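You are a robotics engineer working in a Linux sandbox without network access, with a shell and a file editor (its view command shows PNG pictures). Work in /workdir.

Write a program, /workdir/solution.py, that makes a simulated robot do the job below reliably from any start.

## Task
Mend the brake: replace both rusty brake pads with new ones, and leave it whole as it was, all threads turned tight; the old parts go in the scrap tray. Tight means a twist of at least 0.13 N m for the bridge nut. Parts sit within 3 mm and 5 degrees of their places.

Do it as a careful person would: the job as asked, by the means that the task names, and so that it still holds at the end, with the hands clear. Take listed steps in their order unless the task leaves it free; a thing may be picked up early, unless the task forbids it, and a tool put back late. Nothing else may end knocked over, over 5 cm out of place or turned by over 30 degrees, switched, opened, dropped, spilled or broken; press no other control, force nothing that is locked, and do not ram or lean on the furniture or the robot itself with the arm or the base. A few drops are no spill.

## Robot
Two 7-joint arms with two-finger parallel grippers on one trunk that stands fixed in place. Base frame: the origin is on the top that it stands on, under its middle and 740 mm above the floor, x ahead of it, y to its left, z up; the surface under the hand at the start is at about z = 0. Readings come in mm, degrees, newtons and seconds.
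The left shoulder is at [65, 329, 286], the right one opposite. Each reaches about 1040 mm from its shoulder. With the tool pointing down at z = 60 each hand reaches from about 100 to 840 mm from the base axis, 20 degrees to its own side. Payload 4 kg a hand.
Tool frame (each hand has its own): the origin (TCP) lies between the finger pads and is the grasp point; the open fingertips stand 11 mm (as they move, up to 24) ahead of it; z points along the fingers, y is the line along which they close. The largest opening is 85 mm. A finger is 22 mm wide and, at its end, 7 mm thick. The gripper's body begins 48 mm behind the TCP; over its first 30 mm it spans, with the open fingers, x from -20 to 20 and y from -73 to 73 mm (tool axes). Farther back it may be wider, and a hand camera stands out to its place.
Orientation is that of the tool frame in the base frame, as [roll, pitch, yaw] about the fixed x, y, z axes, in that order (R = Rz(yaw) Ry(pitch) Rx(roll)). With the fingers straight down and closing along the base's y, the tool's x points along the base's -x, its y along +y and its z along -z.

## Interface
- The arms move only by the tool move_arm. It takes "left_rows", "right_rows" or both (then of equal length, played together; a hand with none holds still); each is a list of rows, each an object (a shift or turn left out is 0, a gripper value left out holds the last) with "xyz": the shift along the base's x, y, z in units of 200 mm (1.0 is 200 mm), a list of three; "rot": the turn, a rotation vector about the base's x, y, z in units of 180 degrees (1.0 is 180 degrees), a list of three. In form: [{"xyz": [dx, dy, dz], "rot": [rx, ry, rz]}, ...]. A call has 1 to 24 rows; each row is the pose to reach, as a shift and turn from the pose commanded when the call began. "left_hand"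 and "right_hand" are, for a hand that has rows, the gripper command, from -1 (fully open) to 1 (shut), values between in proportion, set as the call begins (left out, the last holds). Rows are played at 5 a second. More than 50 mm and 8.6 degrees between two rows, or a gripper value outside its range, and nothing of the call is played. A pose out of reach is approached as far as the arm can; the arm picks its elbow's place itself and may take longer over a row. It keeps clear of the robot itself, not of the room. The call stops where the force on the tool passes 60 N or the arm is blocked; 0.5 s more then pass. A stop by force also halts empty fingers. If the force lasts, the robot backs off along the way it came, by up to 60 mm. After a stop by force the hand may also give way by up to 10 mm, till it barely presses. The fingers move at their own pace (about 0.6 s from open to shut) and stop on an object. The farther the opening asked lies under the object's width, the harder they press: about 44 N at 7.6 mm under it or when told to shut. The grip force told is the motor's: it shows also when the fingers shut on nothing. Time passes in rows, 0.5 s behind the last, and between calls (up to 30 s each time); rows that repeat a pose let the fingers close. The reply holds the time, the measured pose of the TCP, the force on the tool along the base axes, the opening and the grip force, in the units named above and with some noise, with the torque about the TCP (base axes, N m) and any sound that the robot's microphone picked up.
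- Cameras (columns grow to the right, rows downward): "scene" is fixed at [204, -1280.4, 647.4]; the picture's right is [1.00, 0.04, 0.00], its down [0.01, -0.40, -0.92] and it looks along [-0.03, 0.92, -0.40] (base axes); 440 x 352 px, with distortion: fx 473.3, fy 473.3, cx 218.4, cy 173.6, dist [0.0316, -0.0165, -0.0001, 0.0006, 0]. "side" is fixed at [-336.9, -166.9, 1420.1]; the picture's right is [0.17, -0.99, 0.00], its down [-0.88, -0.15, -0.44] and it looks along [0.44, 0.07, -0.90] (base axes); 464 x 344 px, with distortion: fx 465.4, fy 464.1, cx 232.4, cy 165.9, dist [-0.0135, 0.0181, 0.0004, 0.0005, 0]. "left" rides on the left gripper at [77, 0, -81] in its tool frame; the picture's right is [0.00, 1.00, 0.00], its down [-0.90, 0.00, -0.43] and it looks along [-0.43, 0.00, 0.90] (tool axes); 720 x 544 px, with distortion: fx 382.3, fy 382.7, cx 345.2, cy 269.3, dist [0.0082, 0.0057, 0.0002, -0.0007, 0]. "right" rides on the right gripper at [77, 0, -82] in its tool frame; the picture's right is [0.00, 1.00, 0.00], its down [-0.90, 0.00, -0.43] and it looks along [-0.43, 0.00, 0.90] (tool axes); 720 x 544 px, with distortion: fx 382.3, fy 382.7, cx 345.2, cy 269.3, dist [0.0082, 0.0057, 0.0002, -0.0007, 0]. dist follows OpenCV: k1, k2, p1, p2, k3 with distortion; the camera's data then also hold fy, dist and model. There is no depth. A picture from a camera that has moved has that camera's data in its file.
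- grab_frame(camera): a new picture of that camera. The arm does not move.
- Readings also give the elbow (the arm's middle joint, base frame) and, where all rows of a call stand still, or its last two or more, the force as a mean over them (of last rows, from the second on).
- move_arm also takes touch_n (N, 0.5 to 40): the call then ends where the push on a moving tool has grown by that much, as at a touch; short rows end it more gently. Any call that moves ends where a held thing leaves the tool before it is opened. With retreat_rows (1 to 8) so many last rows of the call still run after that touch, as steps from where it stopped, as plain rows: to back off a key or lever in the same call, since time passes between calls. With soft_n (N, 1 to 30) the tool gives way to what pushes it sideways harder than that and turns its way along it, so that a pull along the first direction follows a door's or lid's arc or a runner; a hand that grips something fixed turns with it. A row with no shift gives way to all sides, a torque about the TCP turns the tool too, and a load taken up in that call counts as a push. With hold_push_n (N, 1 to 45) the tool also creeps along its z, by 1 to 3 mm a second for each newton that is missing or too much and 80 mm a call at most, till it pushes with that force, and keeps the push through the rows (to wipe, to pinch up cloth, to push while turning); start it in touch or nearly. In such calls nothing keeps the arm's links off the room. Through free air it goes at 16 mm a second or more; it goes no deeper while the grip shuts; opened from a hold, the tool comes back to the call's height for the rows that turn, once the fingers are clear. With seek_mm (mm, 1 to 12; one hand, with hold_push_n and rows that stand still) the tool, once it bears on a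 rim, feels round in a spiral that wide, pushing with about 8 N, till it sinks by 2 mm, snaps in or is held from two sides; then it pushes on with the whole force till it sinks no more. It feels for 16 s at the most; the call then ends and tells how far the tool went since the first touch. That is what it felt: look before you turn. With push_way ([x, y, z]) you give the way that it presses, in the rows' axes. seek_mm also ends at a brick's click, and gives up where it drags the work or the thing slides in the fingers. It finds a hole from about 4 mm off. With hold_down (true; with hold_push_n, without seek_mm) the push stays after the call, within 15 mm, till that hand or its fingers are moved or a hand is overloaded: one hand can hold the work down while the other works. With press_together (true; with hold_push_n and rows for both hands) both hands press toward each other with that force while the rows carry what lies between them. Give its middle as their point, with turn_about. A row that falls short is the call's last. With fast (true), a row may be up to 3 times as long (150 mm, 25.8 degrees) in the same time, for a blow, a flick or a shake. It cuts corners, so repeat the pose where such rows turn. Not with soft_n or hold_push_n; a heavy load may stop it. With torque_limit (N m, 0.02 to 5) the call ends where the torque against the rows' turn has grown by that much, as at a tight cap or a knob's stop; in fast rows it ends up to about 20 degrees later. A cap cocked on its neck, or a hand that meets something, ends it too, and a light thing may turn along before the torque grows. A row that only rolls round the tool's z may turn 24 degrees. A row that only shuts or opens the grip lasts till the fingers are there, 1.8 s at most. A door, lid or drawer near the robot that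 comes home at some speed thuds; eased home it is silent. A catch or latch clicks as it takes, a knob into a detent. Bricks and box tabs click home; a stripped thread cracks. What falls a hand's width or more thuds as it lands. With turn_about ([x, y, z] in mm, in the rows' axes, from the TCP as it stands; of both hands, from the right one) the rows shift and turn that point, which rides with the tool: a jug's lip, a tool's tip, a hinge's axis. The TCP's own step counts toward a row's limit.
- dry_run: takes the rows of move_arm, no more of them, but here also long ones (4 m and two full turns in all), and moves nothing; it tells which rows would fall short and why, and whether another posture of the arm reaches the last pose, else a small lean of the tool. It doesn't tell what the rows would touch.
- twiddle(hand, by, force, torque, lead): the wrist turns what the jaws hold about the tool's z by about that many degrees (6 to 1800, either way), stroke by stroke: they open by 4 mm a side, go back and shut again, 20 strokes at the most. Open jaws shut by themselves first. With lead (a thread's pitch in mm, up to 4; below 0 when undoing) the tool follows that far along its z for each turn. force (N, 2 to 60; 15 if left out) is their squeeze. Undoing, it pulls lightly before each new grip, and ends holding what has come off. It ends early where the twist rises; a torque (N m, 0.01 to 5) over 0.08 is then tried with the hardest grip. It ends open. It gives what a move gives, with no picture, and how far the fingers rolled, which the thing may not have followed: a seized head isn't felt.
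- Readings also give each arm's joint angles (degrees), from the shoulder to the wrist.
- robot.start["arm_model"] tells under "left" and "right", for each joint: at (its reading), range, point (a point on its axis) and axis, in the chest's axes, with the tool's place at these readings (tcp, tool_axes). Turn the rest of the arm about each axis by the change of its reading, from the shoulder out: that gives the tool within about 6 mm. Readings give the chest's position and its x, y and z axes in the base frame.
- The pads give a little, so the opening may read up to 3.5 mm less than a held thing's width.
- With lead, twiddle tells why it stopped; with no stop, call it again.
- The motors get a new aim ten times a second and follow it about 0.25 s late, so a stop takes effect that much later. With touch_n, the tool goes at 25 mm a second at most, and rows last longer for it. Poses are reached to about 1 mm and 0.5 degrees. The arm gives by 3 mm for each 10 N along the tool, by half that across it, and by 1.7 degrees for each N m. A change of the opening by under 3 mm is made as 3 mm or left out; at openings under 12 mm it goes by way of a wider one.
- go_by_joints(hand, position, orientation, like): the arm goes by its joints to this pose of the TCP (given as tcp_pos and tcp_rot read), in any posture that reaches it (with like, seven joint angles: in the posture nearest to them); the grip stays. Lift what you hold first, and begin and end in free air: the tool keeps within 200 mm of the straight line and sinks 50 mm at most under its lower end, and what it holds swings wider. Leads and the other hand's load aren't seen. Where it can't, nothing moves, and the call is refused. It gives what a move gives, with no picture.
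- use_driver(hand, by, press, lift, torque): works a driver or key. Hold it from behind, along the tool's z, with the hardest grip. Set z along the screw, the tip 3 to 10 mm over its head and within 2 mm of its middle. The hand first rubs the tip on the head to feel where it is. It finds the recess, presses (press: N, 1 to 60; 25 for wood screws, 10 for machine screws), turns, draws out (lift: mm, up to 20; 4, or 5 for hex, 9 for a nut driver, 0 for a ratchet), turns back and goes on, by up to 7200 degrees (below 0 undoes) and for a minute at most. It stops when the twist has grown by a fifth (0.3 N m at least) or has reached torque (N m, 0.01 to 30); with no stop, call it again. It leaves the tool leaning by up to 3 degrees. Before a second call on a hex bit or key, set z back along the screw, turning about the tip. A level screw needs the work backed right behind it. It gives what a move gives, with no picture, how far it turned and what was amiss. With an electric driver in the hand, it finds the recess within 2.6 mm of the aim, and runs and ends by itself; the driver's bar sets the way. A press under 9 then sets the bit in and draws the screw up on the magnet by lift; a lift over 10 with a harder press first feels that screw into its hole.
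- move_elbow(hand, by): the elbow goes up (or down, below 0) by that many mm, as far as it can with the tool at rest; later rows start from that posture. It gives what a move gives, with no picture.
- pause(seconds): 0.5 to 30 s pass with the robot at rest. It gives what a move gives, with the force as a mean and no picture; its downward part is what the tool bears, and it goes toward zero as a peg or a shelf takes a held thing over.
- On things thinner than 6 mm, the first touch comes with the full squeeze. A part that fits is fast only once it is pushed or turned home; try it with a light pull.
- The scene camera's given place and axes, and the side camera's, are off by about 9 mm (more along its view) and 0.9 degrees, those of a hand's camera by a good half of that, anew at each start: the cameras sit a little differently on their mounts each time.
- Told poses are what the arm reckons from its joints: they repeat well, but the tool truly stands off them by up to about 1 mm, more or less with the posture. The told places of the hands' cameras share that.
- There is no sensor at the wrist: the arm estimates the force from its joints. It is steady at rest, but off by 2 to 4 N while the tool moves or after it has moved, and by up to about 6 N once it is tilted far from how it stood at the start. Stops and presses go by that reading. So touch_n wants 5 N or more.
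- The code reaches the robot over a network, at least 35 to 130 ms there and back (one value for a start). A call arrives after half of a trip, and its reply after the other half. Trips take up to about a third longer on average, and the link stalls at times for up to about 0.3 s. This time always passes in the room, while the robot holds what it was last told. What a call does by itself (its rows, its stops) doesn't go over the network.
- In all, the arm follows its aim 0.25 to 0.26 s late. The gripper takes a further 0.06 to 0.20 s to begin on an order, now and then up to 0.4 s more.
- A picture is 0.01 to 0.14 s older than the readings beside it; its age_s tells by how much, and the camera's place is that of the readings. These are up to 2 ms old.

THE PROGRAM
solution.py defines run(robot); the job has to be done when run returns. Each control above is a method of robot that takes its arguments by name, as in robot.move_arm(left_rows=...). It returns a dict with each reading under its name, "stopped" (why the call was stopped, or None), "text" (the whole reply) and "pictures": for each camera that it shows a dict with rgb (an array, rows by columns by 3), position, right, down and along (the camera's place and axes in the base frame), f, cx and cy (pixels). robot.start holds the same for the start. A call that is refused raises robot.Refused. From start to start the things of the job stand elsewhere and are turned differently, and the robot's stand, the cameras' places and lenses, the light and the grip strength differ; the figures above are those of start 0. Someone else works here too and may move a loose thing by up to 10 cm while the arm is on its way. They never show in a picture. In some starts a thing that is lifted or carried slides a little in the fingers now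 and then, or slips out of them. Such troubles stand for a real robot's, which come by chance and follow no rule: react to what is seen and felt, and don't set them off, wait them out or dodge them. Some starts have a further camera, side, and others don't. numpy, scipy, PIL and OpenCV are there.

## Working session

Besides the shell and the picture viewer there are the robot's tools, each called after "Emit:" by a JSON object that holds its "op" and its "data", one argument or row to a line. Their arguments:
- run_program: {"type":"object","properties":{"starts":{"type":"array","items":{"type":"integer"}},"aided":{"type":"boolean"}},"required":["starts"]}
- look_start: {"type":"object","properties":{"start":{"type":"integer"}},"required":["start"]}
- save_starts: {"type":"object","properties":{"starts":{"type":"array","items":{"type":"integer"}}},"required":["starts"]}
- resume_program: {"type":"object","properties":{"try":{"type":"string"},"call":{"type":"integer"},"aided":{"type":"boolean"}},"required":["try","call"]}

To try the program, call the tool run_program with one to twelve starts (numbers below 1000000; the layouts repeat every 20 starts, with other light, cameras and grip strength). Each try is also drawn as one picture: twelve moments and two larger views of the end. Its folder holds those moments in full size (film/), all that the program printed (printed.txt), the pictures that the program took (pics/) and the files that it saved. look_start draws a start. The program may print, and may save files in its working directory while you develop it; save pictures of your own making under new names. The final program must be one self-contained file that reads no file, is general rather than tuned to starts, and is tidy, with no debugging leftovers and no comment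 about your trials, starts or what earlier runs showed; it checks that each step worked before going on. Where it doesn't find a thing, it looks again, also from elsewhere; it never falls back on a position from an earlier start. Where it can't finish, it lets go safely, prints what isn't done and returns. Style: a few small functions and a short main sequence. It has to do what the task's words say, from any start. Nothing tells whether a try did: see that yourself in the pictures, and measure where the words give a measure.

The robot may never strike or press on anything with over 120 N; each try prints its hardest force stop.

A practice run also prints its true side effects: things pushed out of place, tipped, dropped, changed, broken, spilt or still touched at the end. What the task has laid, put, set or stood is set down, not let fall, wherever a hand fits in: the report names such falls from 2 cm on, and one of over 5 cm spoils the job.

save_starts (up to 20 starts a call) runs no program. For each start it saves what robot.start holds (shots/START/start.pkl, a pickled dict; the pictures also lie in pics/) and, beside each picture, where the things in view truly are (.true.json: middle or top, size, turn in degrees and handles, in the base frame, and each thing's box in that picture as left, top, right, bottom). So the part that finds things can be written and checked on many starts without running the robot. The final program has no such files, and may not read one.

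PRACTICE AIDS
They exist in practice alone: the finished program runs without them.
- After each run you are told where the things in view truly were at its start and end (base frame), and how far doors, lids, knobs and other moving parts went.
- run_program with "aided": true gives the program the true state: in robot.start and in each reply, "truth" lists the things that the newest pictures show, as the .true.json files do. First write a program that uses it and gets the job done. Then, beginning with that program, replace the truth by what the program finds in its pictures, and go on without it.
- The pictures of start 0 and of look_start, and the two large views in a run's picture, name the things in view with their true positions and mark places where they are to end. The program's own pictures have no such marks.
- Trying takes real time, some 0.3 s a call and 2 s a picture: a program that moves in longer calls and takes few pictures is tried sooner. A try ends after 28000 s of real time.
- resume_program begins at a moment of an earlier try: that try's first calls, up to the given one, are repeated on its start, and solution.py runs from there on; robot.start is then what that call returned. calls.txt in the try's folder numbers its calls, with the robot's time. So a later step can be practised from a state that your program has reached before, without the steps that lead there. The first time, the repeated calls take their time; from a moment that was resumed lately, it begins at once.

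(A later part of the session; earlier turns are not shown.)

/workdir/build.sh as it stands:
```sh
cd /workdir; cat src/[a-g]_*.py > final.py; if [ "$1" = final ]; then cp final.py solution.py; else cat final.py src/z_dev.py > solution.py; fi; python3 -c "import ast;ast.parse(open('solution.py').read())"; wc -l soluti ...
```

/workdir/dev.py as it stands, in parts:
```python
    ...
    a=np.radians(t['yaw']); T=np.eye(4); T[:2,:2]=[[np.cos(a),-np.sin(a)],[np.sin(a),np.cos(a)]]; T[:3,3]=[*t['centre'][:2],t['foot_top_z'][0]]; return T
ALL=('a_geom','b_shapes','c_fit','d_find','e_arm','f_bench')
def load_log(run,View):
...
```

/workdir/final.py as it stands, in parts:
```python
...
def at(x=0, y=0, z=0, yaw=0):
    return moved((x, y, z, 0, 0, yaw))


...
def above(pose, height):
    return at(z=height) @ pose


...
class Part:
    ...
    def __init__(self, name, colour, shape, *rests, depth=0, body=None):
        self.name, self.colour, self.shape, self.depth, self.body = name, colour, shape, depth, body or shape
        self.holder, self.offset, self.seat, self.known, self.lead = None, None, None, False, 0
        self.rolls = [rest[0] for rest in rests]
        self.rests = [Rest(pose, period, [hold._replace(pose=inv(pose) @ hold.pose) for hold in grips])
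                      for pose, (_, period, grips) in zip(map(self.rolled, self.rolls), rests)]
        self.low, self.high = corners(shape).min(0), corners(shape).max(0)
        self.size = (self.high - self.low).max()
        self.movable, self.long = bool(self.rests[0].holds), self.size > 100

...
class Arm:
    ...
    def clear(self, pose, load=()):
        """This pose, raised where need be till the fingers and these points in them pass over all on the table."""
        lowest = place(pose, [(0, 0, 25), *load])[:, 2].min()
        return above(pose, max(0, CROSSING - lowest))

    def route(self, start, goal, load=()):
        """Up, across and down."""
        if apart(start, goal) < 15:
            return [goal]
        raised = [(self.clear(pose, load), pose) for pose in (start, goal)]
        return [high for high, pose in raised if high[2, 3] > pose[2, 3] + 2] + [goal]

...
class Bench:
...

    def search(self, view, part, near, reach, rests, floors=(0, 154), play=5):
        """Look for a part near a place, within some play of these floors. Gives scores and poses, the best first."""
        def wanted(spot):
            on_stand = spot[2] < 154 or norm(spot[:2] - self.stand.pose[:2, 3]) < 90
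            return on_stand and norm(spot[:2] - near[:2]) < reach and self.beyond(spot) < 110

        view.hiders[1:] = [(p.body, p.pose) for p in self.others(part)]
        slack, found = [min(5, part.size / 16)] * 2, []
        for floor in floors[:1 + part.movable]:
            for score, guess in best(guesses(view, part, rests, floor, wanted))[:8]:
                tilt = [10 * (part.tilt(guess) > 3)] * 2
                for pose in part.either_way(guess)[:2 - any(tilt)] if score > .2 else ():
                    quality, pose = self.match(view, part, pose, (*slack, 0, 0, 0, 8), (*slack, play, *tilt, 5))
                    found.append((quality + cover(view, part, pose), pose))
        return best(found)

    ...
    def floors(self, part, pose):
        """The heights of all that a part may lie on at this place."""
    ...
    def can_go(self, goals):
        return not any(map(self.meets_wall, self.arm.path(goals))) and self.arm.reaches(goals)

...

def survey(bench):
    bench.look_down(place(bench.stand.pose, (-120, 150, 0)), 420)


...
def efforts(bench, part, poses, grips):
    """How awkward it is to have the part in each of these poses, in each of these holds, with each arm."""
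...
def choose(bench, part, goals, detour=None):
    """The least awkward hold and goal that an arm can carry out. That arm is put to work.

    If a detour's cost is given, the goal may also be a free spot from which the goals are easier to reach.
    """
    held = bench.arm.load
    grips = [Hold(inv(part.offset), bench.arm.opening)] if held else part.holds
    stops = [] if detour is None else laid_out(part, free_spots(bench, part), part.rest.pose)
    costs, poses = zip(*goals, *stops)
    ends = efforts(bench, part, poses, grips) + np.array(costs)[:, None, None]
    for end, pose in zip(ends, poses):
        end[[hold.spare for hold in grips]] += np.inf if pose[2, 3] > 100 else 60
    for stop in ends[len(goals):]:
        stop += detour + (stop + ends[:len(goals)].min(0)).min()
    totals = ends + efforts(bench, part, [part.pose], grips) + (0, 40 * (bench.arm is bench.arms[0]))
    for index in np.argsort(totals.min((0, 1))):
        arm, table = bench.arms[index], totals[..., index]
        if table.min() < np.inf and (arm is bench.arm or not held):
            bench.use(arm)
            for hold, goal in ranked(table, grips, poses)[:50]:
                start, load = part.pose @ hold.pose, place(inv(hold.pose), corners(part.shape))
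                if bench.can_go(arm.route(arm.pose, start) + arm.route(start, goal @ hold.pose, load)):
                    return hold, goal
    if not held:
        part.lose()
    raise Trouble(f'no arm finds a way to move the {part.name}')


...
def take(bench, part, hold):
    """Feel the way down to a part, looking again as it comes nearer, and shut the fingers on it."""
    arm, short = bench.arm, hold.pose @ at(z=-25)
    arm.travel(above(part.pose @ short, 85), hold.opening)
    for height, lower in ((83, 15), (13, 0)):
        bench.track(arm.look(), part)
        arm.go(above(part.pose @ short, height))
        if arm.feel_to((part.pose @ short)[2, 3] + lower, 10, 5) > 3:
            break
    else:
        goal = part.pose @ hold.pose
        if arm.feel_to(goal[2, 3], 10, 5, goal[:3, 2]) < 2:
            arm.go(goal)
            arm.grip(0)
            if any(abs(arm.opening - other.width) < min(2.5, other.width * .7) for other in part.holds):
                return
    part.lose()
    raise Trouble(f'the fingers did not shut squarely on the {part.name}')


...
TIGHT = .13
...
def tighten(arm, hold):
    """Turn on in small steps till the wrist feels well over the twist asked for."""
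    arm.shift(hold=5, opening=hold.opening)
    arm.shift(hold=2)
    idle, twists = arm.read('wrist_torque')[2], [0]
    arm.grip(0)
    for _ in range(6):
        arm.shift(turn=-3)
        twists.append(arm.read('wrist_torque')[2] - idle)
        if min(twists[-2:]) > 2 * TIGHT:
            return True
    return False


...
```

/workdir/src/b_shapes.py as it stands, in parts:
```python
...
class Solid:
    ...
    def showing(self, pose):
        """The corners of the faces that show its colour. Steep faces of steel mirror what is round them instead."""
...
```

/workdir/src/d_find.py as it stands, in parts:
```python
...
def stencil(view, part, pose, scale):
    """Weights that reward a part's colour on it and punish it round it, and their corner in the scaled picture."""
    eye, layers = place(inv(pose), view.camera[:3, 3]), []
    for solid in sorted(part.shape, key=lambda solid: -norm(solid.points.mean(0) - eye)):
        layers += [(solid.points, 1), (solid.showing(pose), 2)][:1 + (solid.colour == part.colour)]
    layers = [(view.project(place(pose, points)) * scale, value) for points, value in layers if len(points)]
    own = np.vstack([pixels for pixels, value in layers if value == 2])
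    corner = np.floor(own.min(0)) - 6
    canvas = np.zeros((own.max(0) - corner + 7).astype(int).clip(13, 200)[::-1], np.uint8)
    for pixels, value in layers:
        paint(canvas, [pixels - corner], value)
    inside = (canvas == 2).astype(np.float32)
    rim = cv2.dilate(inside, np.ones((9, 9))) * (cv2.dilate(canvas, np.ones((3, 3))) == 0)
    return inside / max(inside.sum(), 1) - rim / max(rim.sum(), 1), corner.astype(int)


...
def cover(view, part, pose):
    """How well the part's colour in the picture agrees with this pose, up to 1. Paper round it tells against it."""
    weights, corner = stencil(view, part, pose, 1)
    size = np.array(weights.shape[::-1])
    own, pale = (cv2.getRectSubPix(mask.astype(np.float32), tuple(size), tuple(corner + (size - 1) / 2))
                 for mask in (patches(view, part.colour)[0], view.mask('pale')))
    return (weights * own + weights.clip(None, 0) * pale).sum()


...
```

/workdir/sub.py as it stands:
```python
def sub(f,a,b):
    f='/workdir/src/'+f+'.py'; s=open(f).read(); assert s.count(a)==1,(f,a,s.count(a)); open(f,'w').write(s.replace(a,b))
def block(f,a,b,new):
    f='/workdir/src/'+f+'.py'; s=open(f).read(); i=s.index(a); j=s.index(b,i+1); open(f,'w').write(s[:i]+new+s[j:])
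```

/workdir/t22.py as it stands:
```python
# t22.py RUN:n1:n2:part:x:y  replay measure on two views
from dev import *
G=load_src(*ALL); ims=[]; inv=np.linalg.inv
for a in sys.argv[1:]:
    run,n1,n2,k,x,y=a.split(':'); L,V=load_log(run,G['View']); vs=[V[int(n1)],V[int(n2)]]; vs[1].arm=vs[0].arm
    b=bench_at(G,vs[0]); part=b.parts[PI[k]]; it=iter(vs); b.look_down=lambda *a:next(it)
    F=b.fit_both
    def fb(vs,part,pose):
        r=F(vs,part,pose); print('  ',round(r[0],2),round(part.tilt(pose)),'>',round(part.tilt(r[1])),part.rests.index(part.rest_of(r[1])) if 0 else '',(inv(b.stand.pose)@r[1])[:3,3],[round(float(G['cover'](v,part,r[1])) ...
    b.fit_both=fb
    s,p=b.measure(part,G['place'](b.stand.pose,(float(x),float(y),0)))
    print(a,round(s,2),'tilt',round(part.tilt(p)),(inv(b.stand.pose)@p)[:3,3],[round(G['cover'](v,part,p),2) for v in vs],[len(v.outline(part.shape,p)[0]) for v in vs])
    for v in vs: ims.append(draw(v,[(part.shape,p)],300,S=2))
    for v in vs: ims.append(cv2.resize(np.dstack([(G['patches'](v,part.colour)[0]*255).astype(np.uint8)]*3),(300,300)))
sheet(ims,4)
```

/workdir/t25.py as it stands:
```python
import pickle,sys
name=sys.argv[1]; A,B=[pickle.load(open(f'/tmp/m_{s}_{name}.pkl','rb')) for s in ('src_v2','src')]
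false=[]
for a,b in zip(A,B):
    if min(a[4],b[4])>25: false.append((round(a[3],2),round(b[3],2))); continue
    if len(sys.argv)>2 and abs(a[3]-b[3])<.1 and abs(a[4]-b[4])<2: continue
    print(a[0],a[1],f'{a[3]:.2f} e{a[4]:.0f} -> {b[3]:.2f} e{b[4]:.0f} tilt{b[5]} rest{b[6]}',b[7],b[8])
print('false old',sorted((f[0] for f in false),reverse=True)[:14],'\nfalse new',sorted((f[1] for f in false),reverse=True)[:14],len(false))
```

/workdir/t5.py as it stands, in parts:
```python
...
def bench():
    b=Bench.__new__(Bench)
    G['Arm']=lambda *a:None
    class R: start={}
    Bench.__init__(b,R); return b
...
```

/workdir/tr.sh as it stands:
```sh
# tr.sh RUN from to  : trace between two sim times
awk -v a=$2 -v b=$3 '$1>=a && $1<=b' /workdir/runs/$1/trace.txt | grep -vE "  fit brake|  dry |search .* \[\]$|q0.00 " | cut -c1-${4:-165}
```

```bash
cd /workdir; export OMP_NUM_THREADS=1 OPENBLAS_NUM_THREADS=1; python3 - <<'E'
from sub import *
sub('d_find',"""        layers += [(solid.points, 1), (solid.showing(pose), 2)][:1 + (solid.colour == part.colour)]
""","""        alike = solid.colour == part.colour
        layers += [(solid.points, int(alike and not solid.flat)), (solid.showing(pose), 2)][:1 + alike]
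""")
sub('d_find','''    """How well the part's colour in the picture agrees with this pose, up to 1. Paper round it tells against it."""''','''    """How well the part's colour in the picture agrees with this pose, up to 1. No bar has paper along its side."""''')
sub('d_find',"""    return (weights * own + weights.clip(None, 0) * pale).sum()""","""    return (weights * own + weights.clip(None, 0) * pale * (part.long and part.movable)).sum()""")
E
R=$(ls runs | grep -E "^0(19|2[0-4])_"); for p in "bridge nut" bridge "rusty pad" "new pad"; do for s in src; do python3 t24.py $s "$p" $R 2>&1 | tail -1; done; echo "== $p"; python3 t25.py $(echo $p | tr -d ' ') d; done
```

```text
== bridge nut
019_start18 842 1.38 e1 -> 1.26 e2 tilt0 rest0 [-46, -1, 173] [0.71, 0.7]
020_start18 119 1.31 e1 -> 1.28 e4 tilt0 rest1 [-48, 216, 9] [0.71, 0.78]
024_start27 108 1.05 e-1 -> 0.35 e-1 tilt0 rest1 [-57, -19, 16] [0.71, 0.0]
false old [0.85, 0.77, 0.74, 0.72, 0.71, 0.67, 0.66, 0.63, 0.63, 0.61, 0.6, 0.59, 0.59, 0.59] 
false new [0.85, 0.76, 0.75, 0.7, 0.65, 0.63, 0.63, 0.62, 0.62, 0.61, 0.59, 0.58, 0.58, 0.57] 39
== bridge
022_start4 238 1.11 e2 -> 0.99 e2 tilt0 rest0 [0, -1, 154] [0.5, 0.63]
false old [0.91, 0.66, 0.61, 0.59, 0.59, 0.51, 0.0] 
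false new [0.39, 0.1, 0.03, 0.0, 0.0, 0.0, 0.0] 7
== rusty pad
false old [] 
false new [] 0
== new pad
024_start27 392 1.03 e-1 -> 0.85 e-1 tilt27 rest0 [-12, 4, 155] [0.6, 0.55]
false old [] 
false new [] 0
```

```bash
cd /workdir; sh tr.sh 024_start27 190 300 150 | head -30;  sh tr.sh 024_start27 640 720 150 | head -20; python3 t22.py 024_start27:105:108:nut0:-60:-2 024_start27:389:392:new0:15:9
```

```text
200 #94   !! stopped in row 6 (left hand): the held thing left the tool; 
200 #94 ** the bridge nut slipped out of the fingers
214 #102   search bridge nut at [-48  -1 400] [(1.13, ''), (0.91, '')]
218 #108 measure bridge nut 1.05 tilt 0 [-47   0 174] 
228 #115   fit bridge nut z313 q0.55 lead 0.40 
233 #118   fit bridge nut z243 q0.75 lead 0.40 
239 #123   took bridge nut 16.8 [ 0.2  1.4 -1.4]
248 #129   load bridge nut q0.43 [ 0.  0.  0. -0.  0.  0.] 
248 #130 choose left bridge nut w17 rest0>0 lean 0>0 twist 120 11 [-47   1 235] [-10 180   0] cpu 12
253 #132   load bridge nut q0.51 [ 0.  0.  0. -0.  0.  0.] 
259 #138   fit bridge nut z79 q0.69 lead 0.40 
259 #138 ===== remove_nut bridge nut cpu 12
272 #145   fit bridge nut z305 q0.53 lead 0.40 
277 #148   fit bridge nut z235 q0.42 lead 0.40 
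283 #153   took bridge nut 17.2 [-0.6 -0.7 -0.3]
643 #361   load new pad q0.82 [ 0.3 -0.8 -3.6 -1.7 -0.2 -0.1] 
645 #362   !! stopped in row 1 (left hand): the held thing left the tool; 
645 #362 ** the new pad slipped out of the fingers
658 #368 choose left new pad w5 rest0>0 lean 0>0 twist -29 -29 [  0  12 111] [  0  12 111] cpu 38
670 #377 ** the fingers did not shut squarely on the new pad
683 #386   search new pad at [  0  12 400] [(0.97, ''), (0.91, '')]
687 #392 measure new pad 1.03 tilt 17 [ -3  21 146] 
694 #395   search new pad at [230   1 401] [(0.87, ''), (0.77, '')]
698 #401 measure new pad 0.93 tilt 9 [  0  13 142] 
706 #407 measure new pad 0.00 tilt 0 [-144   17    0] 
709 #413 measure new pad 0.62 tilt 0 [ 14   6 154] 
719 #419   search new pad at [  0   1 400] [(0.96, ''), (0.83, '')]
   0.33 0 > 0  [-46.5    0.8  153.91] [-0.09, 0.04]
   0.18 0 > 0  [-44.97   8.47 162.49] [0.07, -0.09]
   0.21 0 > 0  [-50.    -9.1  162.49] [-0.08, -0.08]
   0.35 0 > 0  [-57.13 -19.32  15.99] [0.71, 0.0]
   0.35 0 > 0  [-62.64   9.69 153.91] [0.06, 0.03]
   0.26 0 > 0  [-62.46 -27.53   7.41] [0.52, 0.0]
024_start27:105:108:nut0:-60:-2 0.35 tilt 0 [-57.13 -19.32  15.99] [np.float32(0.71), np.float32(0.0)] [0, 5]
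   0.36 0 > 0  [-59.68 -21.18 161.11] [0.51, -0.02]
   0.48 0 > 0  [ 14.4   18.52 154.11] [0.33, 0.27]
   0.36 0 > 0  [ 10.23  11.42 154.11] [0.34, -0.01]
   0.32 0 > 0  [-15.75 -13.25 161.11] [0.29, 0.12]
   0.19 0 > 0  [ 34.65  24.06 161.11] [0.14, 0.09]
   0.1 0 > 0  [ 15.67  11.17 161.11] [-0.06, -0.01]
   1.03 30 > 17  [ -3.21  21.13 145.95] [0.59, 0.51]
   0.46 43 > 42  [ -4.46  39.29 137.11] [0.23, 0.03]
   0.71 35 > 33  [  0.63  38.53 165.54] [0.38, 0.38]
   0.84 30 > 27  [-12.31   4.15 154.38] [0.59, 0.56]
   0.36 0 > 0  [-59.68 -21.18 161.11] [0.51, -0.02]
   0.36 0 > 0  [-59.68 -21.18 161.11] [0.51, -0.02]
024_start27:389:392:new0:15:9 1.03 tilt 17 [ -3.21  21.13 145.95] [np.float32(0.59), np.float32(0.51)] [97, 116]
```

View /workdir/v/o.png

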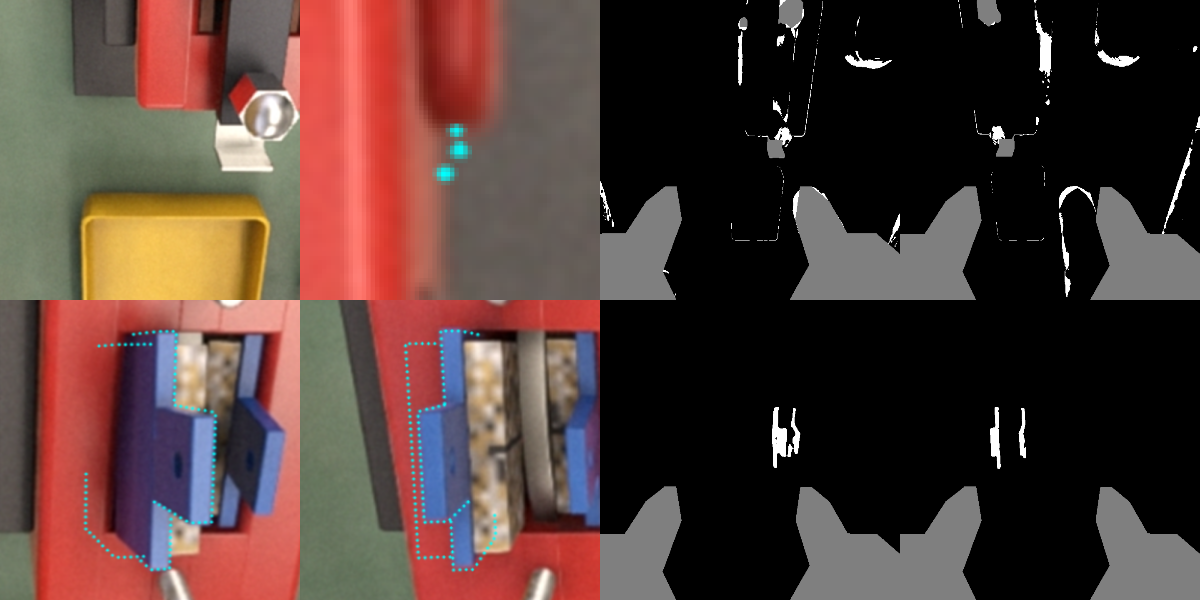

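```bash
cd /workdir; sh tr.sh 024_start31 505 580 170;  sh tr.sh 024_start31 745 830 190; grep -h "sits new pad" runs/02[34]*/trace.txt | sed 's/.*sits new pad//' | cut -c1-28 | tr '\n' ';'
```

```text
512 #277 choose left new pad w5 rest0>0 lean 15>15 twist -26 -19 [195 106   8] [  0 -12 111] cpu 29
516 #279   fit new pad z191 q0.82 lead 0.23 
520 #282   fit new pad z120 q0.86 lead 0.40 
526 #287   took new pad 4.8 [ 1.  -0.6 -0.1]
529 #290   load new pad q0.76 [-0.6 -0.4  0.1 -0.1  0.4 -0.1] 
531 #292   load new pad q0.73 [ 0.7 -0.1  0.  -0.  -0.5 -0. ] 
532 #294   load new pad q0.76 [ 0.2 -0.1  0.6 -0.  -0.2 -0. ] 
539 #298 inserted new pad 111.7 [ 0.8 -1.8  0. ]
541 #301   sits new pad False [0.36, 0.52, 0.66] 
541 #301 ** the new pad does not seem to sit in its seat
552 #307 choose left new pad w5 rest0>0 lean 0>0 twist -15 -15 [  0 -12 111] [  0 -12 111] cpu 33
565 #317   took new pad 4.8 [-0.2 -0.2  1.3]
569 #320   load new pad q0.85 [ 0.4  0.1  0.2  0.  -0.9 -0. ] 
570 #322   load new pad q0.85 [ 0.  -0.  -0.3 -0.  -0.5 -0. ] 
572 #324   load new pad q0.84 [-0.  -0.  -0.4  0.  -0.4 -0. ] 
578 #328 inserted new pad 111.2 [-1.   0.   0.8]
580 #330 ===== mount new pad cpu 34
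752 #438 calibrated right [ 79.73  -0.15 -86.16 -20.41 -19.85  88.63] 
752 #440 choose right bridge nut w20 rest1>0 lean 40>50 twist 25 29 [-236  136    9] [-88 180   0] cpu 53
757 #442   fit bridge nut z132 q0.49 lead 0.40 
761 #445   fit bridge nut z62 q0.44 lead 0.40 
767 #450   took bridge nut 19.6 [0.1 1.  0. ]
771 #453   load bridge nut q0.15 [ 0.  0. -0. -0.  0. -0.] 
774 #454   !! right hand out of reach, approached as far as the arm can: row 12 (row 12: joint 6 at its end (1 is at the shoulder); short by 3.0 mm and 2.0 degrees)
774 #454 ** the right arm did not get to [377.   7.  87.]
776 #455   !! right hand out of reach, approached as far as the arm can: row 2 (row 2: joint 6 at its end (1 is at the shoulder); short by 7.0 mm and 1.0 degrees)
778 #457   !! right hand out of reach, approached as far as the arm can: row 1 (row 1: joint 6 at its end (1 is at the shoulder); short by 29.0 mm and 0.0 degrees)
783 #462 choose right bridge nut w20 rest1>1 lean 0>40 twist 39 -77 [-130  152  389] [-140  180    9] cpu 54
788 #464   load bridge nut q0.17 [ 0.  0. -0. -0.  0. -0.] 
794 #470   fit bridge nut z72 q0.47 lead 0.40 
828 #481 choose left bridge nut w20 rest1>0 lean 40>50 twist 71 77 [-141  181    9] [-80 180   0] cpu 61
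 True [0.77, 0.6, 0.74] err ; True [0.69, 0.21, 0.22] err; True [0.84, 0.57, 0.74] ; True [0.69, 0.46, 0.16] ; True [0.66, 0.48, 0.43] ; True [0.69, 0.43, 0.21] ; True [0.68, 0.61, 0.65] ; True [0.8, 0.52, 0.65] ; True [0.8, 0.57, 0.63] ; True [0.71, 0.22, 0.22] ; True [0.69, 0.51, 0.74] ; True [0.76, 0.54, 0.52] ; True [0.65, 0.58, 0.74] ; True [0.68, 0.53, 0.73] ; False [0.36, 0.52, 0.66] ; True [0.66, 0.41, 0.24] ; True [0.84, 0.62, 0.71] ; True [0.7, 0.43, 0.15] ; True [0.78, 0.65, 0.81] ; True [0.85, 0.59, 0.7] ; True [0.76, 0.57, 0.69] ; True [0.62, 0.67, 0.1] ;
```

```bash
cd /workdir; python3 - <<'E'
from sub import *
sub('g_job','min(twists[-2:]) > 2 * TIGHT','min(twists[-2:]) > 2.5 * TIGHT')
sub('f_bench','floors=(0, 154), play=5','floors=(0, 154, 174), play=5')
sub('f_bench','for floor in floors[:1 + part.movable]:','for floor in floors[:1 + 2 * part.movable]:')
sub('b_shapes',"""        self.holder, self.offset, self.seat, self.known, self.lead = None, None, None, False, 0
""","""        self.holder, self.offset, self.seat, self.known, self.lead, self.missed = None, None, None, False, 0, []
""")
sub('g_job',"""    totals = ends + efforts(bench, part, [part.pose], grips) + (0, 40 * (bench.arm is bench.arms[0]))
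""","""    totals = ends + efforts(bench, part, [part.pose], grips) + (0, 40 * (bench.arm is bench.arms[0]))
    totals += [[15 * sum(hold is other for other in part.missed) ** 2] for hold in grips]
""")
sub('g_job',"""                if bench.can_go(arm.route(arm.pose, start) + arm.route(start, goal @ hold.pose, load)):
                    return hold, goal
""","""                way = [] if held else arm.route(arm.pose, above(start @ SHORT, 85)) + [start]
                if bench.can_go(way + arm.route(start, above(goal @ hold.pose, 60), load) + [goal @ hold.pose]):
                    return hold, goal
""")
sub('g_job',"""    arm, short = bench.arm, hold.pose @ at(z=-25)
""","""    arm, short = bench.arm, hold.pose @ SHORT
    part.missed.append(hold)
""")
sub('g_job',"""for other in part.holds):
                return
""","""for other in part.holds):
                return part.missed.clear()
""")
sub('g_job',"""def survey(bench):""","""SHORT = at(z=-25)


def survey(bench):""")
E
sh build.sh; awk 'length>120' final.py
```

```text
1577 solution.py
```

Emit:
{"op": "run_program", "data": {
  "starts": [35,36,37,38,39,40,41,42,43,44,45,46]
}}

```text
start 35: the program ran to its end; ended at 1090 s after 635 calls; force stops 0; side effects: none; picture: runs/025_start35/film.png
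truly, at the start (base frame, mm): new brake pad middle [155.0, -284.0, 42.0], turned -88.0 degrees; new brake pad middle [210.0, -282.0, 42.0], turned -88.0 degrees; pad retainer clip middle [200.0, -50.0, 164.0], turned -90.0 degrees; black caliper bridge middle [200.0, -50.0, 162.0], turned -90.0 degrees; bridge nut middle [200.0, -3.0, 180.0], turned -90.0 degrees; bridge nut middle [200.0, -97.0, 180.0], turned -90.0 degrees; rusty brake pad middle [188.0, -50.0, 145.0], turned -90.0 degrees; rusty brake pad middle [212.0, -50.0, 145.0], turned 90.0 degrees; scrap top [210.0, 220.0, 4.0], turned -90.0 degrees; brake leaflet middle [442.0, -341.0, 133.0], turned -87.0 degrees; brake stand middle [205.0, -50.0, 90.0], turned -90.0 degrees; slotted pad block middle [182.0, -283.0, 11.0], turned -88.0 degrees
truly, at the end (base frame, mm): new brake pad middle [189.0, -48.0, 145.0], turned -90.0 degrees; new brake pad middle [212.0, -49.0, 145.0], turned 90.0 degrees; pad retainer clip middle [201.0, -49.0, 164.0], turned -90.0 degrees; black caliper bridge middle [200.0, -49.0, 162.0], turned -90.0 degrees; bridge nut middle [201.0, -2.0, 180.0], turned -171.0 degrees; bridge nut middle [201.0, -96.0, 180.0], turned 177.0 degrees; rusty brake pad middle [233.0, 182.0, 38.0], turned -90.0 degrees; rusty brake pad middle [234.0, 251.0, 38.0], turned 90.0 degrees; scrap top [210.0, 220.0, 4.0], turned -90.0 degrees
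527 the new pad does not seem to sit in its seat
850 the bridge nut slipped out of the fingers
1090 the brake is mended

start 36: the program ran to its end; ended at 1941 s after 1120 calls; force stops 0; side effects: none; picture: runs/025_start36/film.png
truly, at the start (base frame, mm): new brake pad middle [261.0, -297.0, 42.0], turned -105.0 degrees; new brake pad middle [316.0, -311.0, 42.0], turned -105.0 degrees; pad retainer clip middle [200.0, -50.0, 164.0], turned -90.0 degrees; black caliper bridge middle [200.0, -50.0, 162.0], turned -90.0 degrees; bridge nut middle [200.0, -3.0, 180.0], turned -90.0 degrees; bridge nut middle [200.0, -97.0, 180.0], turned -90.0 degrees; rusty brake pad middle [188.0, -50.0, 145.0], turned -90.0 degrees; rusty brake pad middle [212.0, -50.0, 145.0], turned 90.0 degrees; scrap top [210.0, 220.0, 4.0], turned -90.0 degrees; brake stand middle [205.0, -50.0, 90.0], turned -90.0 degrees; slotted pad block middle [289.0, -304.0, 11.0], turned -105.0 degrees; brake leaflet middle [480.0, -409.0, 133.0], turned -92.0 degrees; scrap tray middle [210.0, 220.0, 18.0], turned -90.0 degrees
truly, at the end (base frame, mm): new brake pad middle [188.0, -51.0, 145.0], turned -91.0 degrees; new brake pad middle [212.0, -50.0, 145.0], turned 89.0 degrees; pad retainer clip middle [200.0, -51.0, 164.0], turned -91.0 degrees; black caliper bridge middle [200.0, -51.0, 162.0], turned 89.0 degrees; bridge nut middle [201.0, -3.0, 180.0], turned 67.0 degrees; bridge nut middle [200.0, -97.0, 180.0], turned 120.0 degrees; rusty brake pad middle [232.0, 182.0, 38.0], turned -90.0 degrees; rusty brake pad middle [235.0, 251.0, 38.0], turned 90.0 degrees; scrap top [210.0, 220.0, 4.0], turned -90.0 degrees
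356 the bridge nut slipped out of the fingers
676 the bridge slipped out of the fingers
801 the bridge does not lie as it did
905 the bridge does not lie as it did
1004 the bridge does not lie as it did
1112 the bridge does not lie as it did
1258 the bridge does not lie as it did
1550 the fingers did not shut squarely on the bridge nut
1632 the nut is gone from between the fingers
1662 the fingers did not shut squarely on the bridge nut
1941 the brake is mended

start 37: the program ran to its end; ended at 993 s after 565 calls; force stops 0; side effects: none; picture: runs/025_start37/film.png
truly, at the start (base frame, mm): new brake pad middle [240.0, -332.0, 42.0], turned -90.0 degrees; new brake pad middle [296.0, -333.0, 42.0], turned -90.0 degrees; pad retainer clip middle [200.0, -50.0, 164.0], turned -90.0 degrees; black caliper bridge middle [200.0, -50.0, 162.0], turned -90.0 degrees; bridge nut middle [200.0, -3.0, 180.0], turned -90.0 degrees; bridge nut middle [200.0, -97.0, 180.0], turned -90.0 degrees; rusty brake pad middle [188.0, -50.0, 145.0], turned -90.0 degrees; rusty brake pad middle [212.0, -50.0, 145.0], turned 90.0 degrees; scrap top [210.0, 220.0, 4.0], turned -90.0 degrees; brake leaflet middle [511.0, -357.0, 133.0], turned -89.0 degrees; brake stand middle [205.0, -50.0, 90.0], turned -90.0 degrees; slotted pad block middle [268.0, -332.0, 11.0], turned -90.0 degrees; scrap tray middle [210.0, 220.0, 18.0], turned -90.0 degrees
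truly, at the end (base frame, mm): new brake pad middle [211.0, -51.0, 145.0], turned 90.0 degrees; new brake pad middle [187.0, -51.0, 145.0], turned -90.0 degrees; pad retainer clip middle [198.0, -51.0, 164.0], turned -90.0 degrees; black caliper bridge middle [199.0, -51.0, 162.0], turned -89.0 degrees; bridge nut middle [199.0, -4.0, 180.0], turned 66.0 degrees; bridge nut middle [199.0, -98.0, 180.0], turned -176.0 degrees; rusty brake pad middle [232.0, 181.0, 38.0], turned -90.0 degrees; rusty brake pad middle [235.0, 252.0, 38.0], turned 90.0 degrees; scrap top [210.0, 220.0, 4.0], turned -90.0 degrees
993 the brake is mended

start 38: the program ran to its end; ended at 965 s after 534 calls; force stops 0; side effects: none; picture: runs/025_start38/film.png
truly, at the start (base frame, mm): new brake pad middle [107.0, -132.0, 42.0], turned -118.0 degrees; new brake pad middle [156.0, -158.0, 42.0], turned -118.0 degrees; pad retainer clip middle [200.0, 50.0, 164.0], turned -90.0 degrees; black caliper bridge middle [200.0, 50.0, 162.0], turned -90.0 degrees; bridge nut middle [200.0, 97.0, 180.0], turned -90.0 degrees; bridge nut middle [200.0, 3.0, 180.0], turned -90.0 degrees; rusty brake pad middle [188.0, 50.0, 145.0], turned -90.0 degrees; rusty brake pad middle [212.0, 50.0, 145.0], turned 90.0 degrees; scrap top [210.0, 320.0, 4.0], turned -90.0 degrees; brake leaflet middle [484.0, -292.0, 133.0], turned -90.0 degrees; scrap tray middle [210.0, 320.0, 18.0], turned -90.0 degrees; brake stand middle [205.0, 50.0, 90.0], turned -90.0 degrees; black spin-on filter middle [550.0, 470.0, 41.0], turned -90.0 degrees
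truly, at the end (base frame, mm): new brake pad middle [188.0, 51.0, 145.0], turned -89.0 degrees; new brake pad middle [212.0, 51.0, 145.0], turned 90.0 degrees; pad retainer clip middle [200.0, 51.0, 164.0], turned -90.0 degrees; black caliper bridge middle [200.0, 52.0, 162.0], turned -90.0 degrees; bridge nut middle [200.0, 98.0, 180.0], turned 134.0 degrees; bridge nut middle [200.0, 4.0, 180.0], turned -178.0 degrees; rusty brake pad middle [234.0, 284.0, 38.0], turned 90.0 degrees; rusty brake pad middle [233.0, 354.0, 38.0], turned 90.0 degrees; scrap top [210.0, 320.0, 4.0], turned -90.0 degrees; brake stand middle [205.0, 51.0, 90.0], turned -90.0 degrees
964 the brake is mended

start 39: the program ran to its end; ended at 1007 s after 532 calls; force stops 0; side effects: none; picture: runs/025_start39/film.png
truly, at the start (base frame, mm): new brake pad middle [433.0, -299.0, 42.0], turned -14.0 degrees; new brake pad middle [447.0, -245.0, 42.0], turned -14.0 degrees; pad retainer clip middle [318.0, -106.0, 164.0], turned -45.0 degrees; black caliper bridge middle [318.0, -106.0, 162.0], turned -45.0 degrees; bridge nut middle [285.0, -73.0, 180.0], turned -45.0 degrees; bridge nut middle [351.0, -139.0, 180.0], turned -45.0 degrees; rusty brake pad middle [310.0, -114.0, 145.0], turned -45.0 degrees; rusty brake pad middle [326.0, -98.0, 145.0], turned 135.0 degrees; scrap top [134.0, 92.0, 4.0], turned -45.0 degrees; brake stand middle [322.0, -102.0, 90.0], turned -45.0 degrees; slotted pad block middle [440.0, -272.0, 11.0], turned -14.0 degrees; brake leaflet middle [701.0, -155.0, 133.0], turned -48.0 degrees
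truly, at the end (base frame, mm): new brake pad middle [308.0, -113.0, 145.0], turned -45.0 degrees; new brake pad middle [324.0, -97.0, 145.0], turned 134.0 degrees; pad retainer clip middle [317.0, -106.0, 164.0], turned -45.0 degrees; black caliper bridge middle [317.0, -106.0, 162.0], turned -45.0 degrees; bridge nut middle [283.0, -72.0, 180.0], turned -169.0 degrees; bridge nut middle [350.0, -138.0, 180.0], turned -162.0 degrees; rusty brake pad middle [177.0, 82.0, 38.0], turned -45.0 degrees; rusty brake pad middle [126.0, 132.0, 38.0], turned 135.0 degrees; scrap top [134.0, 92.0, 4.0], turned -45.0 degrees
1007 the brake is mended

start 40: the program ran to its end; ended at 994 s after 538 calls; force stops 0; side effects: none; picture: runs/025_start40/film.png
truly, at the start (base frame, mm): new brake pad middle [193.0, -154.0, 42.0], turned -68.0 degrees; new brake pad middle [245.0, -133.0, 42.0], turned -68.0 degrees; pad retainer clip middle [250.0, 50.0, 164.0], turned -90.0 degrees; black caliper bridge middle [250.0, 50.0, 162.0], turned -90.0 degrees; bridge nut middle [250.0, 97.0, 180.0], turned -90.0 degrees; bridge nut middle [250.0, 3.0, 180.0], turned -90.0 degrees; rusty brake pad middle [238.0, 50.0, 145.0], turned -90.0 degrees; rusty brake pad middle [262.0, 50.0, 145.0], turned 90.0 degrees; scrap top [260.0, 320.0, 4.0], turned -90.0 degrees; brake stand middle [255.0, 50.0, 90.0], turned -90.0 degrees; black spin-on filter middle [600.0, 470.0, 41.0], turned -90.0 degrees; caliper paint can middle [580.0, 600.0, 63.0], turned -90.0 degrees; slotted pad block middle [219.0, -143.0, 11.0], turned -68.0 degrees; scrap tray middle [260.0, 320.0, 18.0], turned -90.0 degrees; brake leaflet middle [445.0, -350.0, 133.0], turned -93.0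 degrees
truly, at the end (base frame, mm): new brake pad middle [239.0, 50.0, 145.0], turned -90.0 degrees; new brake pad middle [262.0, 50.0, 145.0], turned 90.0 degrees; pad retainer clip middle [250.0, 50.0, 164.0], turned -90.0 degrees; black caliper bridge middle [250.0, 50.0, 162.0], turned -90.0 degrees; bridge nut middle [250.0, 98.0, 180.0], turned 149.0 degrees; bridge nut middle [250.0, 4.0, 180.0], turned 11.0 degrees; rusty brake pad middle [284.0, 354.0, 38.0], turned -91.0 degrees; rusty brake pad middle [285.0, 286.0, 38.0], turned 90.0 degrees; scrap top [260.0, 320.0, 4.0], turned -90.0 degrees; brake stand middle [255.0, 51.0, 90.0], turned -90.0 degrees
566 the new pad slipped out of the fingers
994 the brake is mended

start 41: the program ran to its end; ended at 998 s after 526 calls; force stops 0; side effects: none; picture: runs/025_start41/film.png
truly, at the start (base frame, mm): new brake pad middle [229.0, -332.0, 42.0], turned -112.0 degrees; new brake pad middle [281.0, -353.0, 42.0], turned -112.0 degrees; pad retainer clip middle [150.0, -100.0, 164.0], turned -90.0 degrees; black caliper bridge middle [150.0, -100.0, 162.0], turned -90.0 degrees; bridge nut middle [150.0, -53.0, 180.0], turned -90.0 degrees; bridge nut middle [150.0, -147.0, 180.0], turned -90.0 degrees; rusty brake pad middle [138.0, -100.0, 145.0], turned -90.0 degrees; rusty brake pad middle [162.0, -100.0, 145.0], turned 90.0 degrees; scrap top [160.0, 170.0, 4.0], turned -90.0 degrees; brake leaflet middle [463.0, -495.0, 133.0], turned -89.0 degrees; slotted pad block middle [255.0, -343.0, 11.0], turned -112.0 degrees; brake stand middle [155.0, -100.0, 90.0], turned -90.0 degrees
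truly, at the end (base frame, mm): new brake pad middle [138.0, -100.0, 145.0], turned -90.0 degrees; new brake pad middle [162.0, -101.0, 145.0], turned 90.0 degrees; pad retainer clip middle [149.0, -101.0, 164.0], turned -90.0 degrees; black caliper bridge middle [149.0, -101.0, 162.0], turned -90.0 degrees; bridge nut middle [149.0, -53.0, 180.0], turned 177.0 degrees; bridge nut middle [150.0, -147.0, 180.0], turned 115.0 degrees; rusty brake pad middle [184.0, 134.0, 38.0], turned -90.0 degrees; rusty brake pad middle [185.0, 204.0, 38.0], turned 89.0 degrees; scrap top [160.0, 170.0, 4.0], turned -90.0 degrees
998 the brake is mended

start 42: the program ran to its end; ended at 943 s after 508 calls; force stops 0; side effects: none; picture: runs/025_start42/film.png
truly, at the start (base frame, mm): new brake pad middle [194.0, -163.0, 42.0], turned -84.0 degrees; new brake pad middle [250.0, -157.0, 42.0], turned -84.0 degrees; pad retainer clip middle [250.0, 100.0, 164.0], turned -90.0 degrees; black caliper bridge middle [250.0, 100.0, 162.0], turned -90.0 degrees; bridge nut middle [250.0, 147.0, 180.0], turned -90.0 degrees; bridge nut middle [250.0, 53.0, 180.0], turned -90.0 degrees; rusty brake pad middle [238.0, 100.0, 145.0], turned -90.0 degrees; rusty brake pad middle [262.0, 100.0, 145.0], turned 90.0 degrees; scrap top [260.0, 370.0, 4.0], turned -90.0 degrees; brake stand middle [255.0, 100.0, 90.0], turned -90.0 degrees; brake leaflet middle [526.0, -142.0, 133.0], turned -83.0 degrees; black spin-on filter middle [600.0, 520.0, 41.0], turned -90.0 degrees; caliper paint can middle [580.0, 650.0, 63.0], turned -90.0 degrees
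truly, at the end (base frame, mm): new brake pad middle [262.0, 101.0, 145.0], turned 90.0 degrees; new brake pad middle [238.0, 100.0, 145.0], turned -90.0 degrees; pad retainer clip middle [250.0, 100.0, 164.0], turned 90.0 degrees; black caliper bridge middle [250.0, 100.0, 162.0], turned -91.0 degrees; bridge nut middle [250.0, 148.0, 180.0], turned 93.0 degrees; bridge nut middle [249.0, 54.0, 180.0], turned 138.0 degrees; rusty brake pad middle [283.0, 407.0, 38.0], turned 90.0 degrees; rusty brake pad middle [285.0, 338.0, 38.0], turned 90.0 degrees; scrap top [260.0, 370.0, 4.0], turned -90.0 degrees; brake stand middle [255.0, 100.0, 90.0], turned -90.0 degrees
943 the brake is mended

start 43: the program ran to its end; ended at 1069 s after 560 calls; force stops 0; side effects: none; picture: runs/025_start43/film.png
truly, at the start (base frame, mm): new brake pad middle [182.0, -244.0, 42.0], turned -103.0 degrees; new brake pad middle [237.0, -256.0, 42.0], turned -103.0 degrees; pad retainer clip middle [200.0, 50.0, 164.0], turned -90.0 degrees; black caliper bridge middle [200.0, 50.0, 162.0], turned -90.0 degrees; bridge nut middle [200.0, 97.0, 180.0], turned -90.0 degrees; bridge nut middle [200.0, 3.0, 180.0], turned -90.0 degrees; rusty brake pad middle [188.0, 50.0, 145.0], turned -90.0 degrees; rusty brake pad middle [212.0, 50.0, 145.0], turned 90.0 degrees; scrap top [210.0, 320.0, 4.0], turned -90.0 degrees; brake leaflet middle [481.0, -252.0, 133.0], turned -90.0 degrees; brake stand middle [205.0, 50.0, 90.0], turned -90.0 degrees; scrap tray middle [210.0, 320.0, 18.0], turned -90.0 degrees
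truly, at the end (base frame, mm): new brake pad middle [188.0, 51.0, 145.0], turned -90.0 degrees; new brake pad middle [210.0, 51.0, 145.0], turned 89.0 degrees; pad retainer clip middle [200.0, 51.0, 164.0], turned -91.0 degrees; black caliper bridge middle [199.0, 51.0, 162.0], turned -91.0 degrees; bridge nut middle [200.0, 98.0, 180.0], turned 132.0 degrees; bridge nut middle [199.0, 4.0, 180.0], turned -115.0 degrees; rusty brake pad middle [232.0, 284.0, 38.0], turned -90.0 degrees; rusty brake pad middle [233.0, 355.0, 38.0], turned 90.0 degrees; scrap top [210.0, 320.0, 4.0], turned -90.0 degrees; brake stand middle [204.0, 51.0, 90.0], turned -91.0 degrees
213 the bridge nut slipped out of the fingers
1068 the brake is mended

start 44: the program ran to its end; ended at 1017 s after 544 calls; force stops 0; side effects: none; picture: runs/025_start44/film.png
truly, at the start (base frame, mm): new brake pad middle [381.0, -343.0, 42.0], turned -69.0 degrees; new brake pad middle [433.0, -323.0, 42.0], turned -69.0 degrees; pad retainer clip middle [318.0, -106.0, 164.0], turned -45.0 degrees; black caliper bridge middle [318.0, -106.0, 162.0], turned -45.0 degrees; bridge nut middle [285.0, -73.0, 180.0], turned -45.0 degrees; bridge nut middle [351.0, -139.0, 180.0], turned -45.0 degrees; rusty brake pad middle [310.0, -114.0, 145.0], turned -45.0 degrees; rusty brake pad middle [326.0, -98.0, 145.0], turned 135.0 degrees; scrap top [134.0, 92.0, 4.0], turned -45.0 degrees; brake stand middle [322.0, -102.0, 90.0], turned -45.0 degrees; brake leaflet middle [674.0, -66.0, 133.0], turned -41.0 degrees; slotted pad block middle [407.0, -333.0, 11.0], turned -69.0 degrees
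truly, at the end (base frame, mm): new brake pad middle [326.0, -98.0, 145.0], turned 134.0 degrees; new brake pad middle [309.0, -113.0, 145.0], turned -46.0 degrees; pad retainer clip middle [319.0, -106.0, 164.0], turned -45.0 degrees; black caliper bridge middle [319.0, -106.0, 162.0], turned -46.0 degrees; bridge nut middle [285.0, -72.0, 180.0], turned 134.0 degrees; bridge nut middle [351.0, -139.0, 180.0], turned 15.0 degrees; rusty brake pad middle [176.0, 82.0, 38.0], turned -45.0 degrees; rusty brake pad middle [127.0, 131.0, 38.0], turned 135.0 degrees; scrap top [134.0, 92.0, 4.0], turned -45.0 degrees
1017 the brake is mended

start 45: the program ran to its end; ended at 1015 s after 563 calls; force stops 0; side effects: none; picture: runs/025_start45/film.png
truly, at the start (base frame, mm): new brake pad middle [294.0, -207.0, 42.0], turned -67.0 degrees; new brake pad middle [346.0, -185.0, 42.0], turned -67.0 degrees; pad retainer clip middle [250.0, 50.0, 164.0], turned -90.0 degrees; black caliper bridge middle [250.0, 50.0, 162.0], turned -90.0 degrees; bridge nut middle [250.0, 97.0, 180.0], turned -90.0 degrees; bridge nut middle [250.0, 3.0, 180.0], turned -90.0 degrees; rusty brake pad middle [238.0, 50.0, 145.0], turned -90.0 degrees; rusty brake pad middle [262.0, 50.0, 145.0], turned 90.0 degrees; scrap top [260.0, 320.0, 4.0], turned -90.0 degrees; brake stand middle [255.0, 50.0, 90.0], turned -90.0 degrees; black spin-on filter middle [600.0, 470.0, 41.0], turned -90.0 degrees; scrap tray middle [260.0, 320.0, 18.0], turned -90.0 degrees; slotted pad block middle [320.0, -196.0, 11.0], turned -67.0 degrees; brake leaflet middle [531.0, -344.0, 133.0], turned -85.0 degrees; caliper paint can middle [580.0, 600.0, 63.0], turned -90.0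 degrees
truly, at the end (base frame, mm): new brake pad middle [238.0, 51.0, 145.0], turned -90.0 degrees; new brake pad middle [262.0, 51.0, 145.0], turned 90.0 degrees; pad retainer clip middle [251.0, 50.0, 164.0], turned -90.0 degrees; black caliper bridge middle [250.0, 51.0, 162.0], turned -90.0 degrees; bridge nut middle [250.0, 98.0, 180.0], turned 86.0 degrees; bridge nut middle [250.0, 4.0, 180.0], turned -170.0 degrees; rusty brake pad middle [284.0, 355.0, 38.0], turned -90.0 degrees; rusty brake pad middle [288.0, 284.0, 38.0], turned 90.0 degrees; scrap top [260.0, 320.0, 4.0], turned -90.0 degrees; brake stand middle [255.0, 51.0, 90.0], turned -90.0 degrees
335 the bridge nut slipped out of the fingers
664 the bridge does not lie as it did
1015 the brake is mended

start 46: the program ran to its end; ended at 996 s after 537 calls; force stops 0; side effects: none; picture: runs/025_start46/film.png
truly, at the start (base frame, mm): new brake pad middle [49.0, -226.0, 42.0], turned -84.0 degrees; new brake pad middle [105.0, -220.0, 42.0], turned -84.0 degrees; pad retainer clip middle [200.0, -50.0, 164.0], turned -90.0 degrees; black caliper bridge middle [200.0, -50.0, 162.0], turned -90.0 degrees; bridge nut middle [200.0, -3.0, 180.0], turned -90.0 degrees; bridge nut middle [200.0, -97.0, 180.0], turned -90.0 degrees; rusty brake pad middle [188.0, -50.0, 145.0], turned -90.0 degrees; rusty brake pad middle [212.0, -50.0, 145.0], turned 90.0 degrees; scrap top [210.0, 220.0, 4.0], turned -90.0 degrees; brake leaflet middle [414.0, -435.0, 133.0], turned -96.0 degrees; brake stand middle [205.0, -50.0, 90.0], turned -90.0 degrees; scrap tray middle [210.0, 220.0, 18.0], turned -90.0 degrees
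truly, at the end (base frame, mm): new brake pad middle [212.0, -51.0, 145.0], turned 90.0 degrees; new brake pad middle [188.0, -51.0, 145.0], turned -90.0 degrees; pad retainer clip middle [200.0, -52.0, 164.0], turned -89.0 degrees; black caliper bridge middle [200.0, -52.0, 162.0], turned -90.0 degrees; bridge nut middle [200.0, -4.0, 180.0], turned 65.0 degrees; bridge nut middle [200.0, -98.0, 180.0], turned -178.0 degrees; rusty brake pad middle [233.0, 182.0, 38.0], turned -90.0 degrees; rusty brake pad middle [233.0, 252.0, 38.0], turned 90.0 degrees; scrap top [210.0, 220.0, 4.0], turned -90.0 degrees
996 the brake is mended
```

```bash
cd /workdir; sh tr.sh 025_start36 660 1400 150 | grep -vE "search|measure bridge 0\.[0-5]" | head -70
```

```text
663 #364   fit bridge z66 q0.62 lead 0.40 
669 #369   took bridge 22.0 [-3.   0.5  1.4]
673 #372   load bridge q0.73 [-0.3 -0.4  0.2 -0.1 -0.1 -0.2] 
676 #373   !! heard: thud | stopped in row 6 (left hand): the held thing left the tool; 
676 #373 ** the bridge slipped out of the fingers
690 #387 measure bridge 0.97 tilt 23 [-23 107  13] 
700 #393 measure bridge 0.94 tilt 0 [-16  97  11] 
710 #399 measure bridge 1.02 tilt 0 [-17  96  11] 
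730 #414 measure bridge 0.96 tilt 0 [-16  97  11] 
775 #444 measure bridge 1.03 tilt 0 [-18  96  11] 
799 #455 choose left bridge w12 rest1>1 lean 0>40 twist -4 -21 [-18  96  11] [-20 228   8] cpu 99
801 #457   fit bridge z146 q0.30 lead 0.05 
801 #457 ** the bridge does not lie as it did
822 #471 measure bridge 0.91 tilt 0 [-18  96  11] 
882 #517 measure bridge 1.04 tilt 0 [-18  96  11] 
902 #528 choose left bridge w12 rest1>1 lean 15>42 twist -4 -18 [-18  96  11] [-20 228   8] cpu 137
905 #530   fit bridge z146 q0.26 lead 0.05 
905 #530 ** the bridge does not lie as it did
927 #544 measure bridge 0.94 tilt 0 [-18  95  11] 
980 #584 measure bridge 1.01 tilt 0 [-18  97  11] 
1002 #595 choose left bridge w12 rest1>1 lean 0>40 twist -4 -21 [-18  97  11] [-20 228   8] cpu 171
1004 #597   fit bridge z145 q0.31 lead 0.05 
1004 #597 ** the bridge does not lie as it did
1025 #611 measure bridge 0.91 tilt 0 [-18  95  11] 
1041 #620 measure bridge 0.92 tilt 0 [-16  96  11] 
1048 #626 measure bridge 0.97 tilt 0 [-18  96  11] 
1109 #663 choose left bridge w12 rest1>1 lean 15>42 twist -5 -19 [-18  96  11] [-60 228   8] cpu 206
1112 #665   fit bridge z146 q0.28 lead 0.05 
1112 #665 ** the bridge does not lie as it did
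1131 #679 measure bridge 0.98 tilt 23 [-23 107  13] 
1148 #688 measure bridge 0.90 tilt 0 [-17  96  11] 
1208 #732 measure bridge 1.00 tilt 0 [-18  97  11] 
1255 #754 calibrated right [ 76.4    2.69 -81.45 -19.77 -19.78  88.36] 
1255 #755 choose right bridge w12 rest1>1 lean 0>40 twist 74 32 [-18  96  11] [-20 228   8] cpu 251
1258 #757   fit bridge z145 q0.31 lead 0.05 
1258 #757 ** the bridge does not lie as it did
1279 #771 measure bridge 1.24 tilt 11 [-22 105  16] 
1291 #776 choose right bridge w12 rest1>1 lean 11>40 twist -97 21 [-22 105  16] [-80 228   8] cpu 261
1295 #778   fit bridge z145 q0.58 lead 0.05 
1299 #781   fit bridge z75 q0.39 lead 0.05 
1306 #786   took bridge 11.9 [0.2 1.2 0.7]
1309 #789   load bridge q0.76 [ 2.6  2.  -0.2  0.1 -0.8  4.1] 
1316 #792   load bridge q0.58 [ 0.  -0.1 -0.1  0.  -0.1  0.1] 
1338 #808 measure bridge 1.45 tilt 0 [-79 234   0] 
1357 #815 choose left bridge w22 rest0>0 lean 0>0 twist -54 -21 [-79 234   0] [  0   0 156] cpu 266
1360 #817   fit bridge z135 q0.62 lead 0.05 
1364 #820   fit bridge z66 q0.63 lead 0.05 
1371 #825   took bridge 22.0 [-1.5 -1.2  0.6]
1375 #828   load bridge q0.79 [ 0.8  0.1  0.2  0.   0.3 -0.2] 
1378 #830   load bridge q0.75 [-0.3 -0.   0.6 -0.   0.3 -0. ] 
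1380 #832   load bridge q0.72 [-0.4 -0.   1.  -0.   0.7 -0. ] 
1386 #836 inserted bridge 157.6 [-0.4 -0.4 -0.4]
1388 #839   sits bridge True [0.41, 0.31, 0.36] 
1388 #839 ===== mount_nut bridge nut cpu 269
1396 #843 choose left bridge nut w17 rest0>0 lean 0>0 twist 14 -22 [-78 179   0] [-47   0 176] cpu 272
1398 #845   fit bridge nut z138 q0.60 lead 0.40 
```

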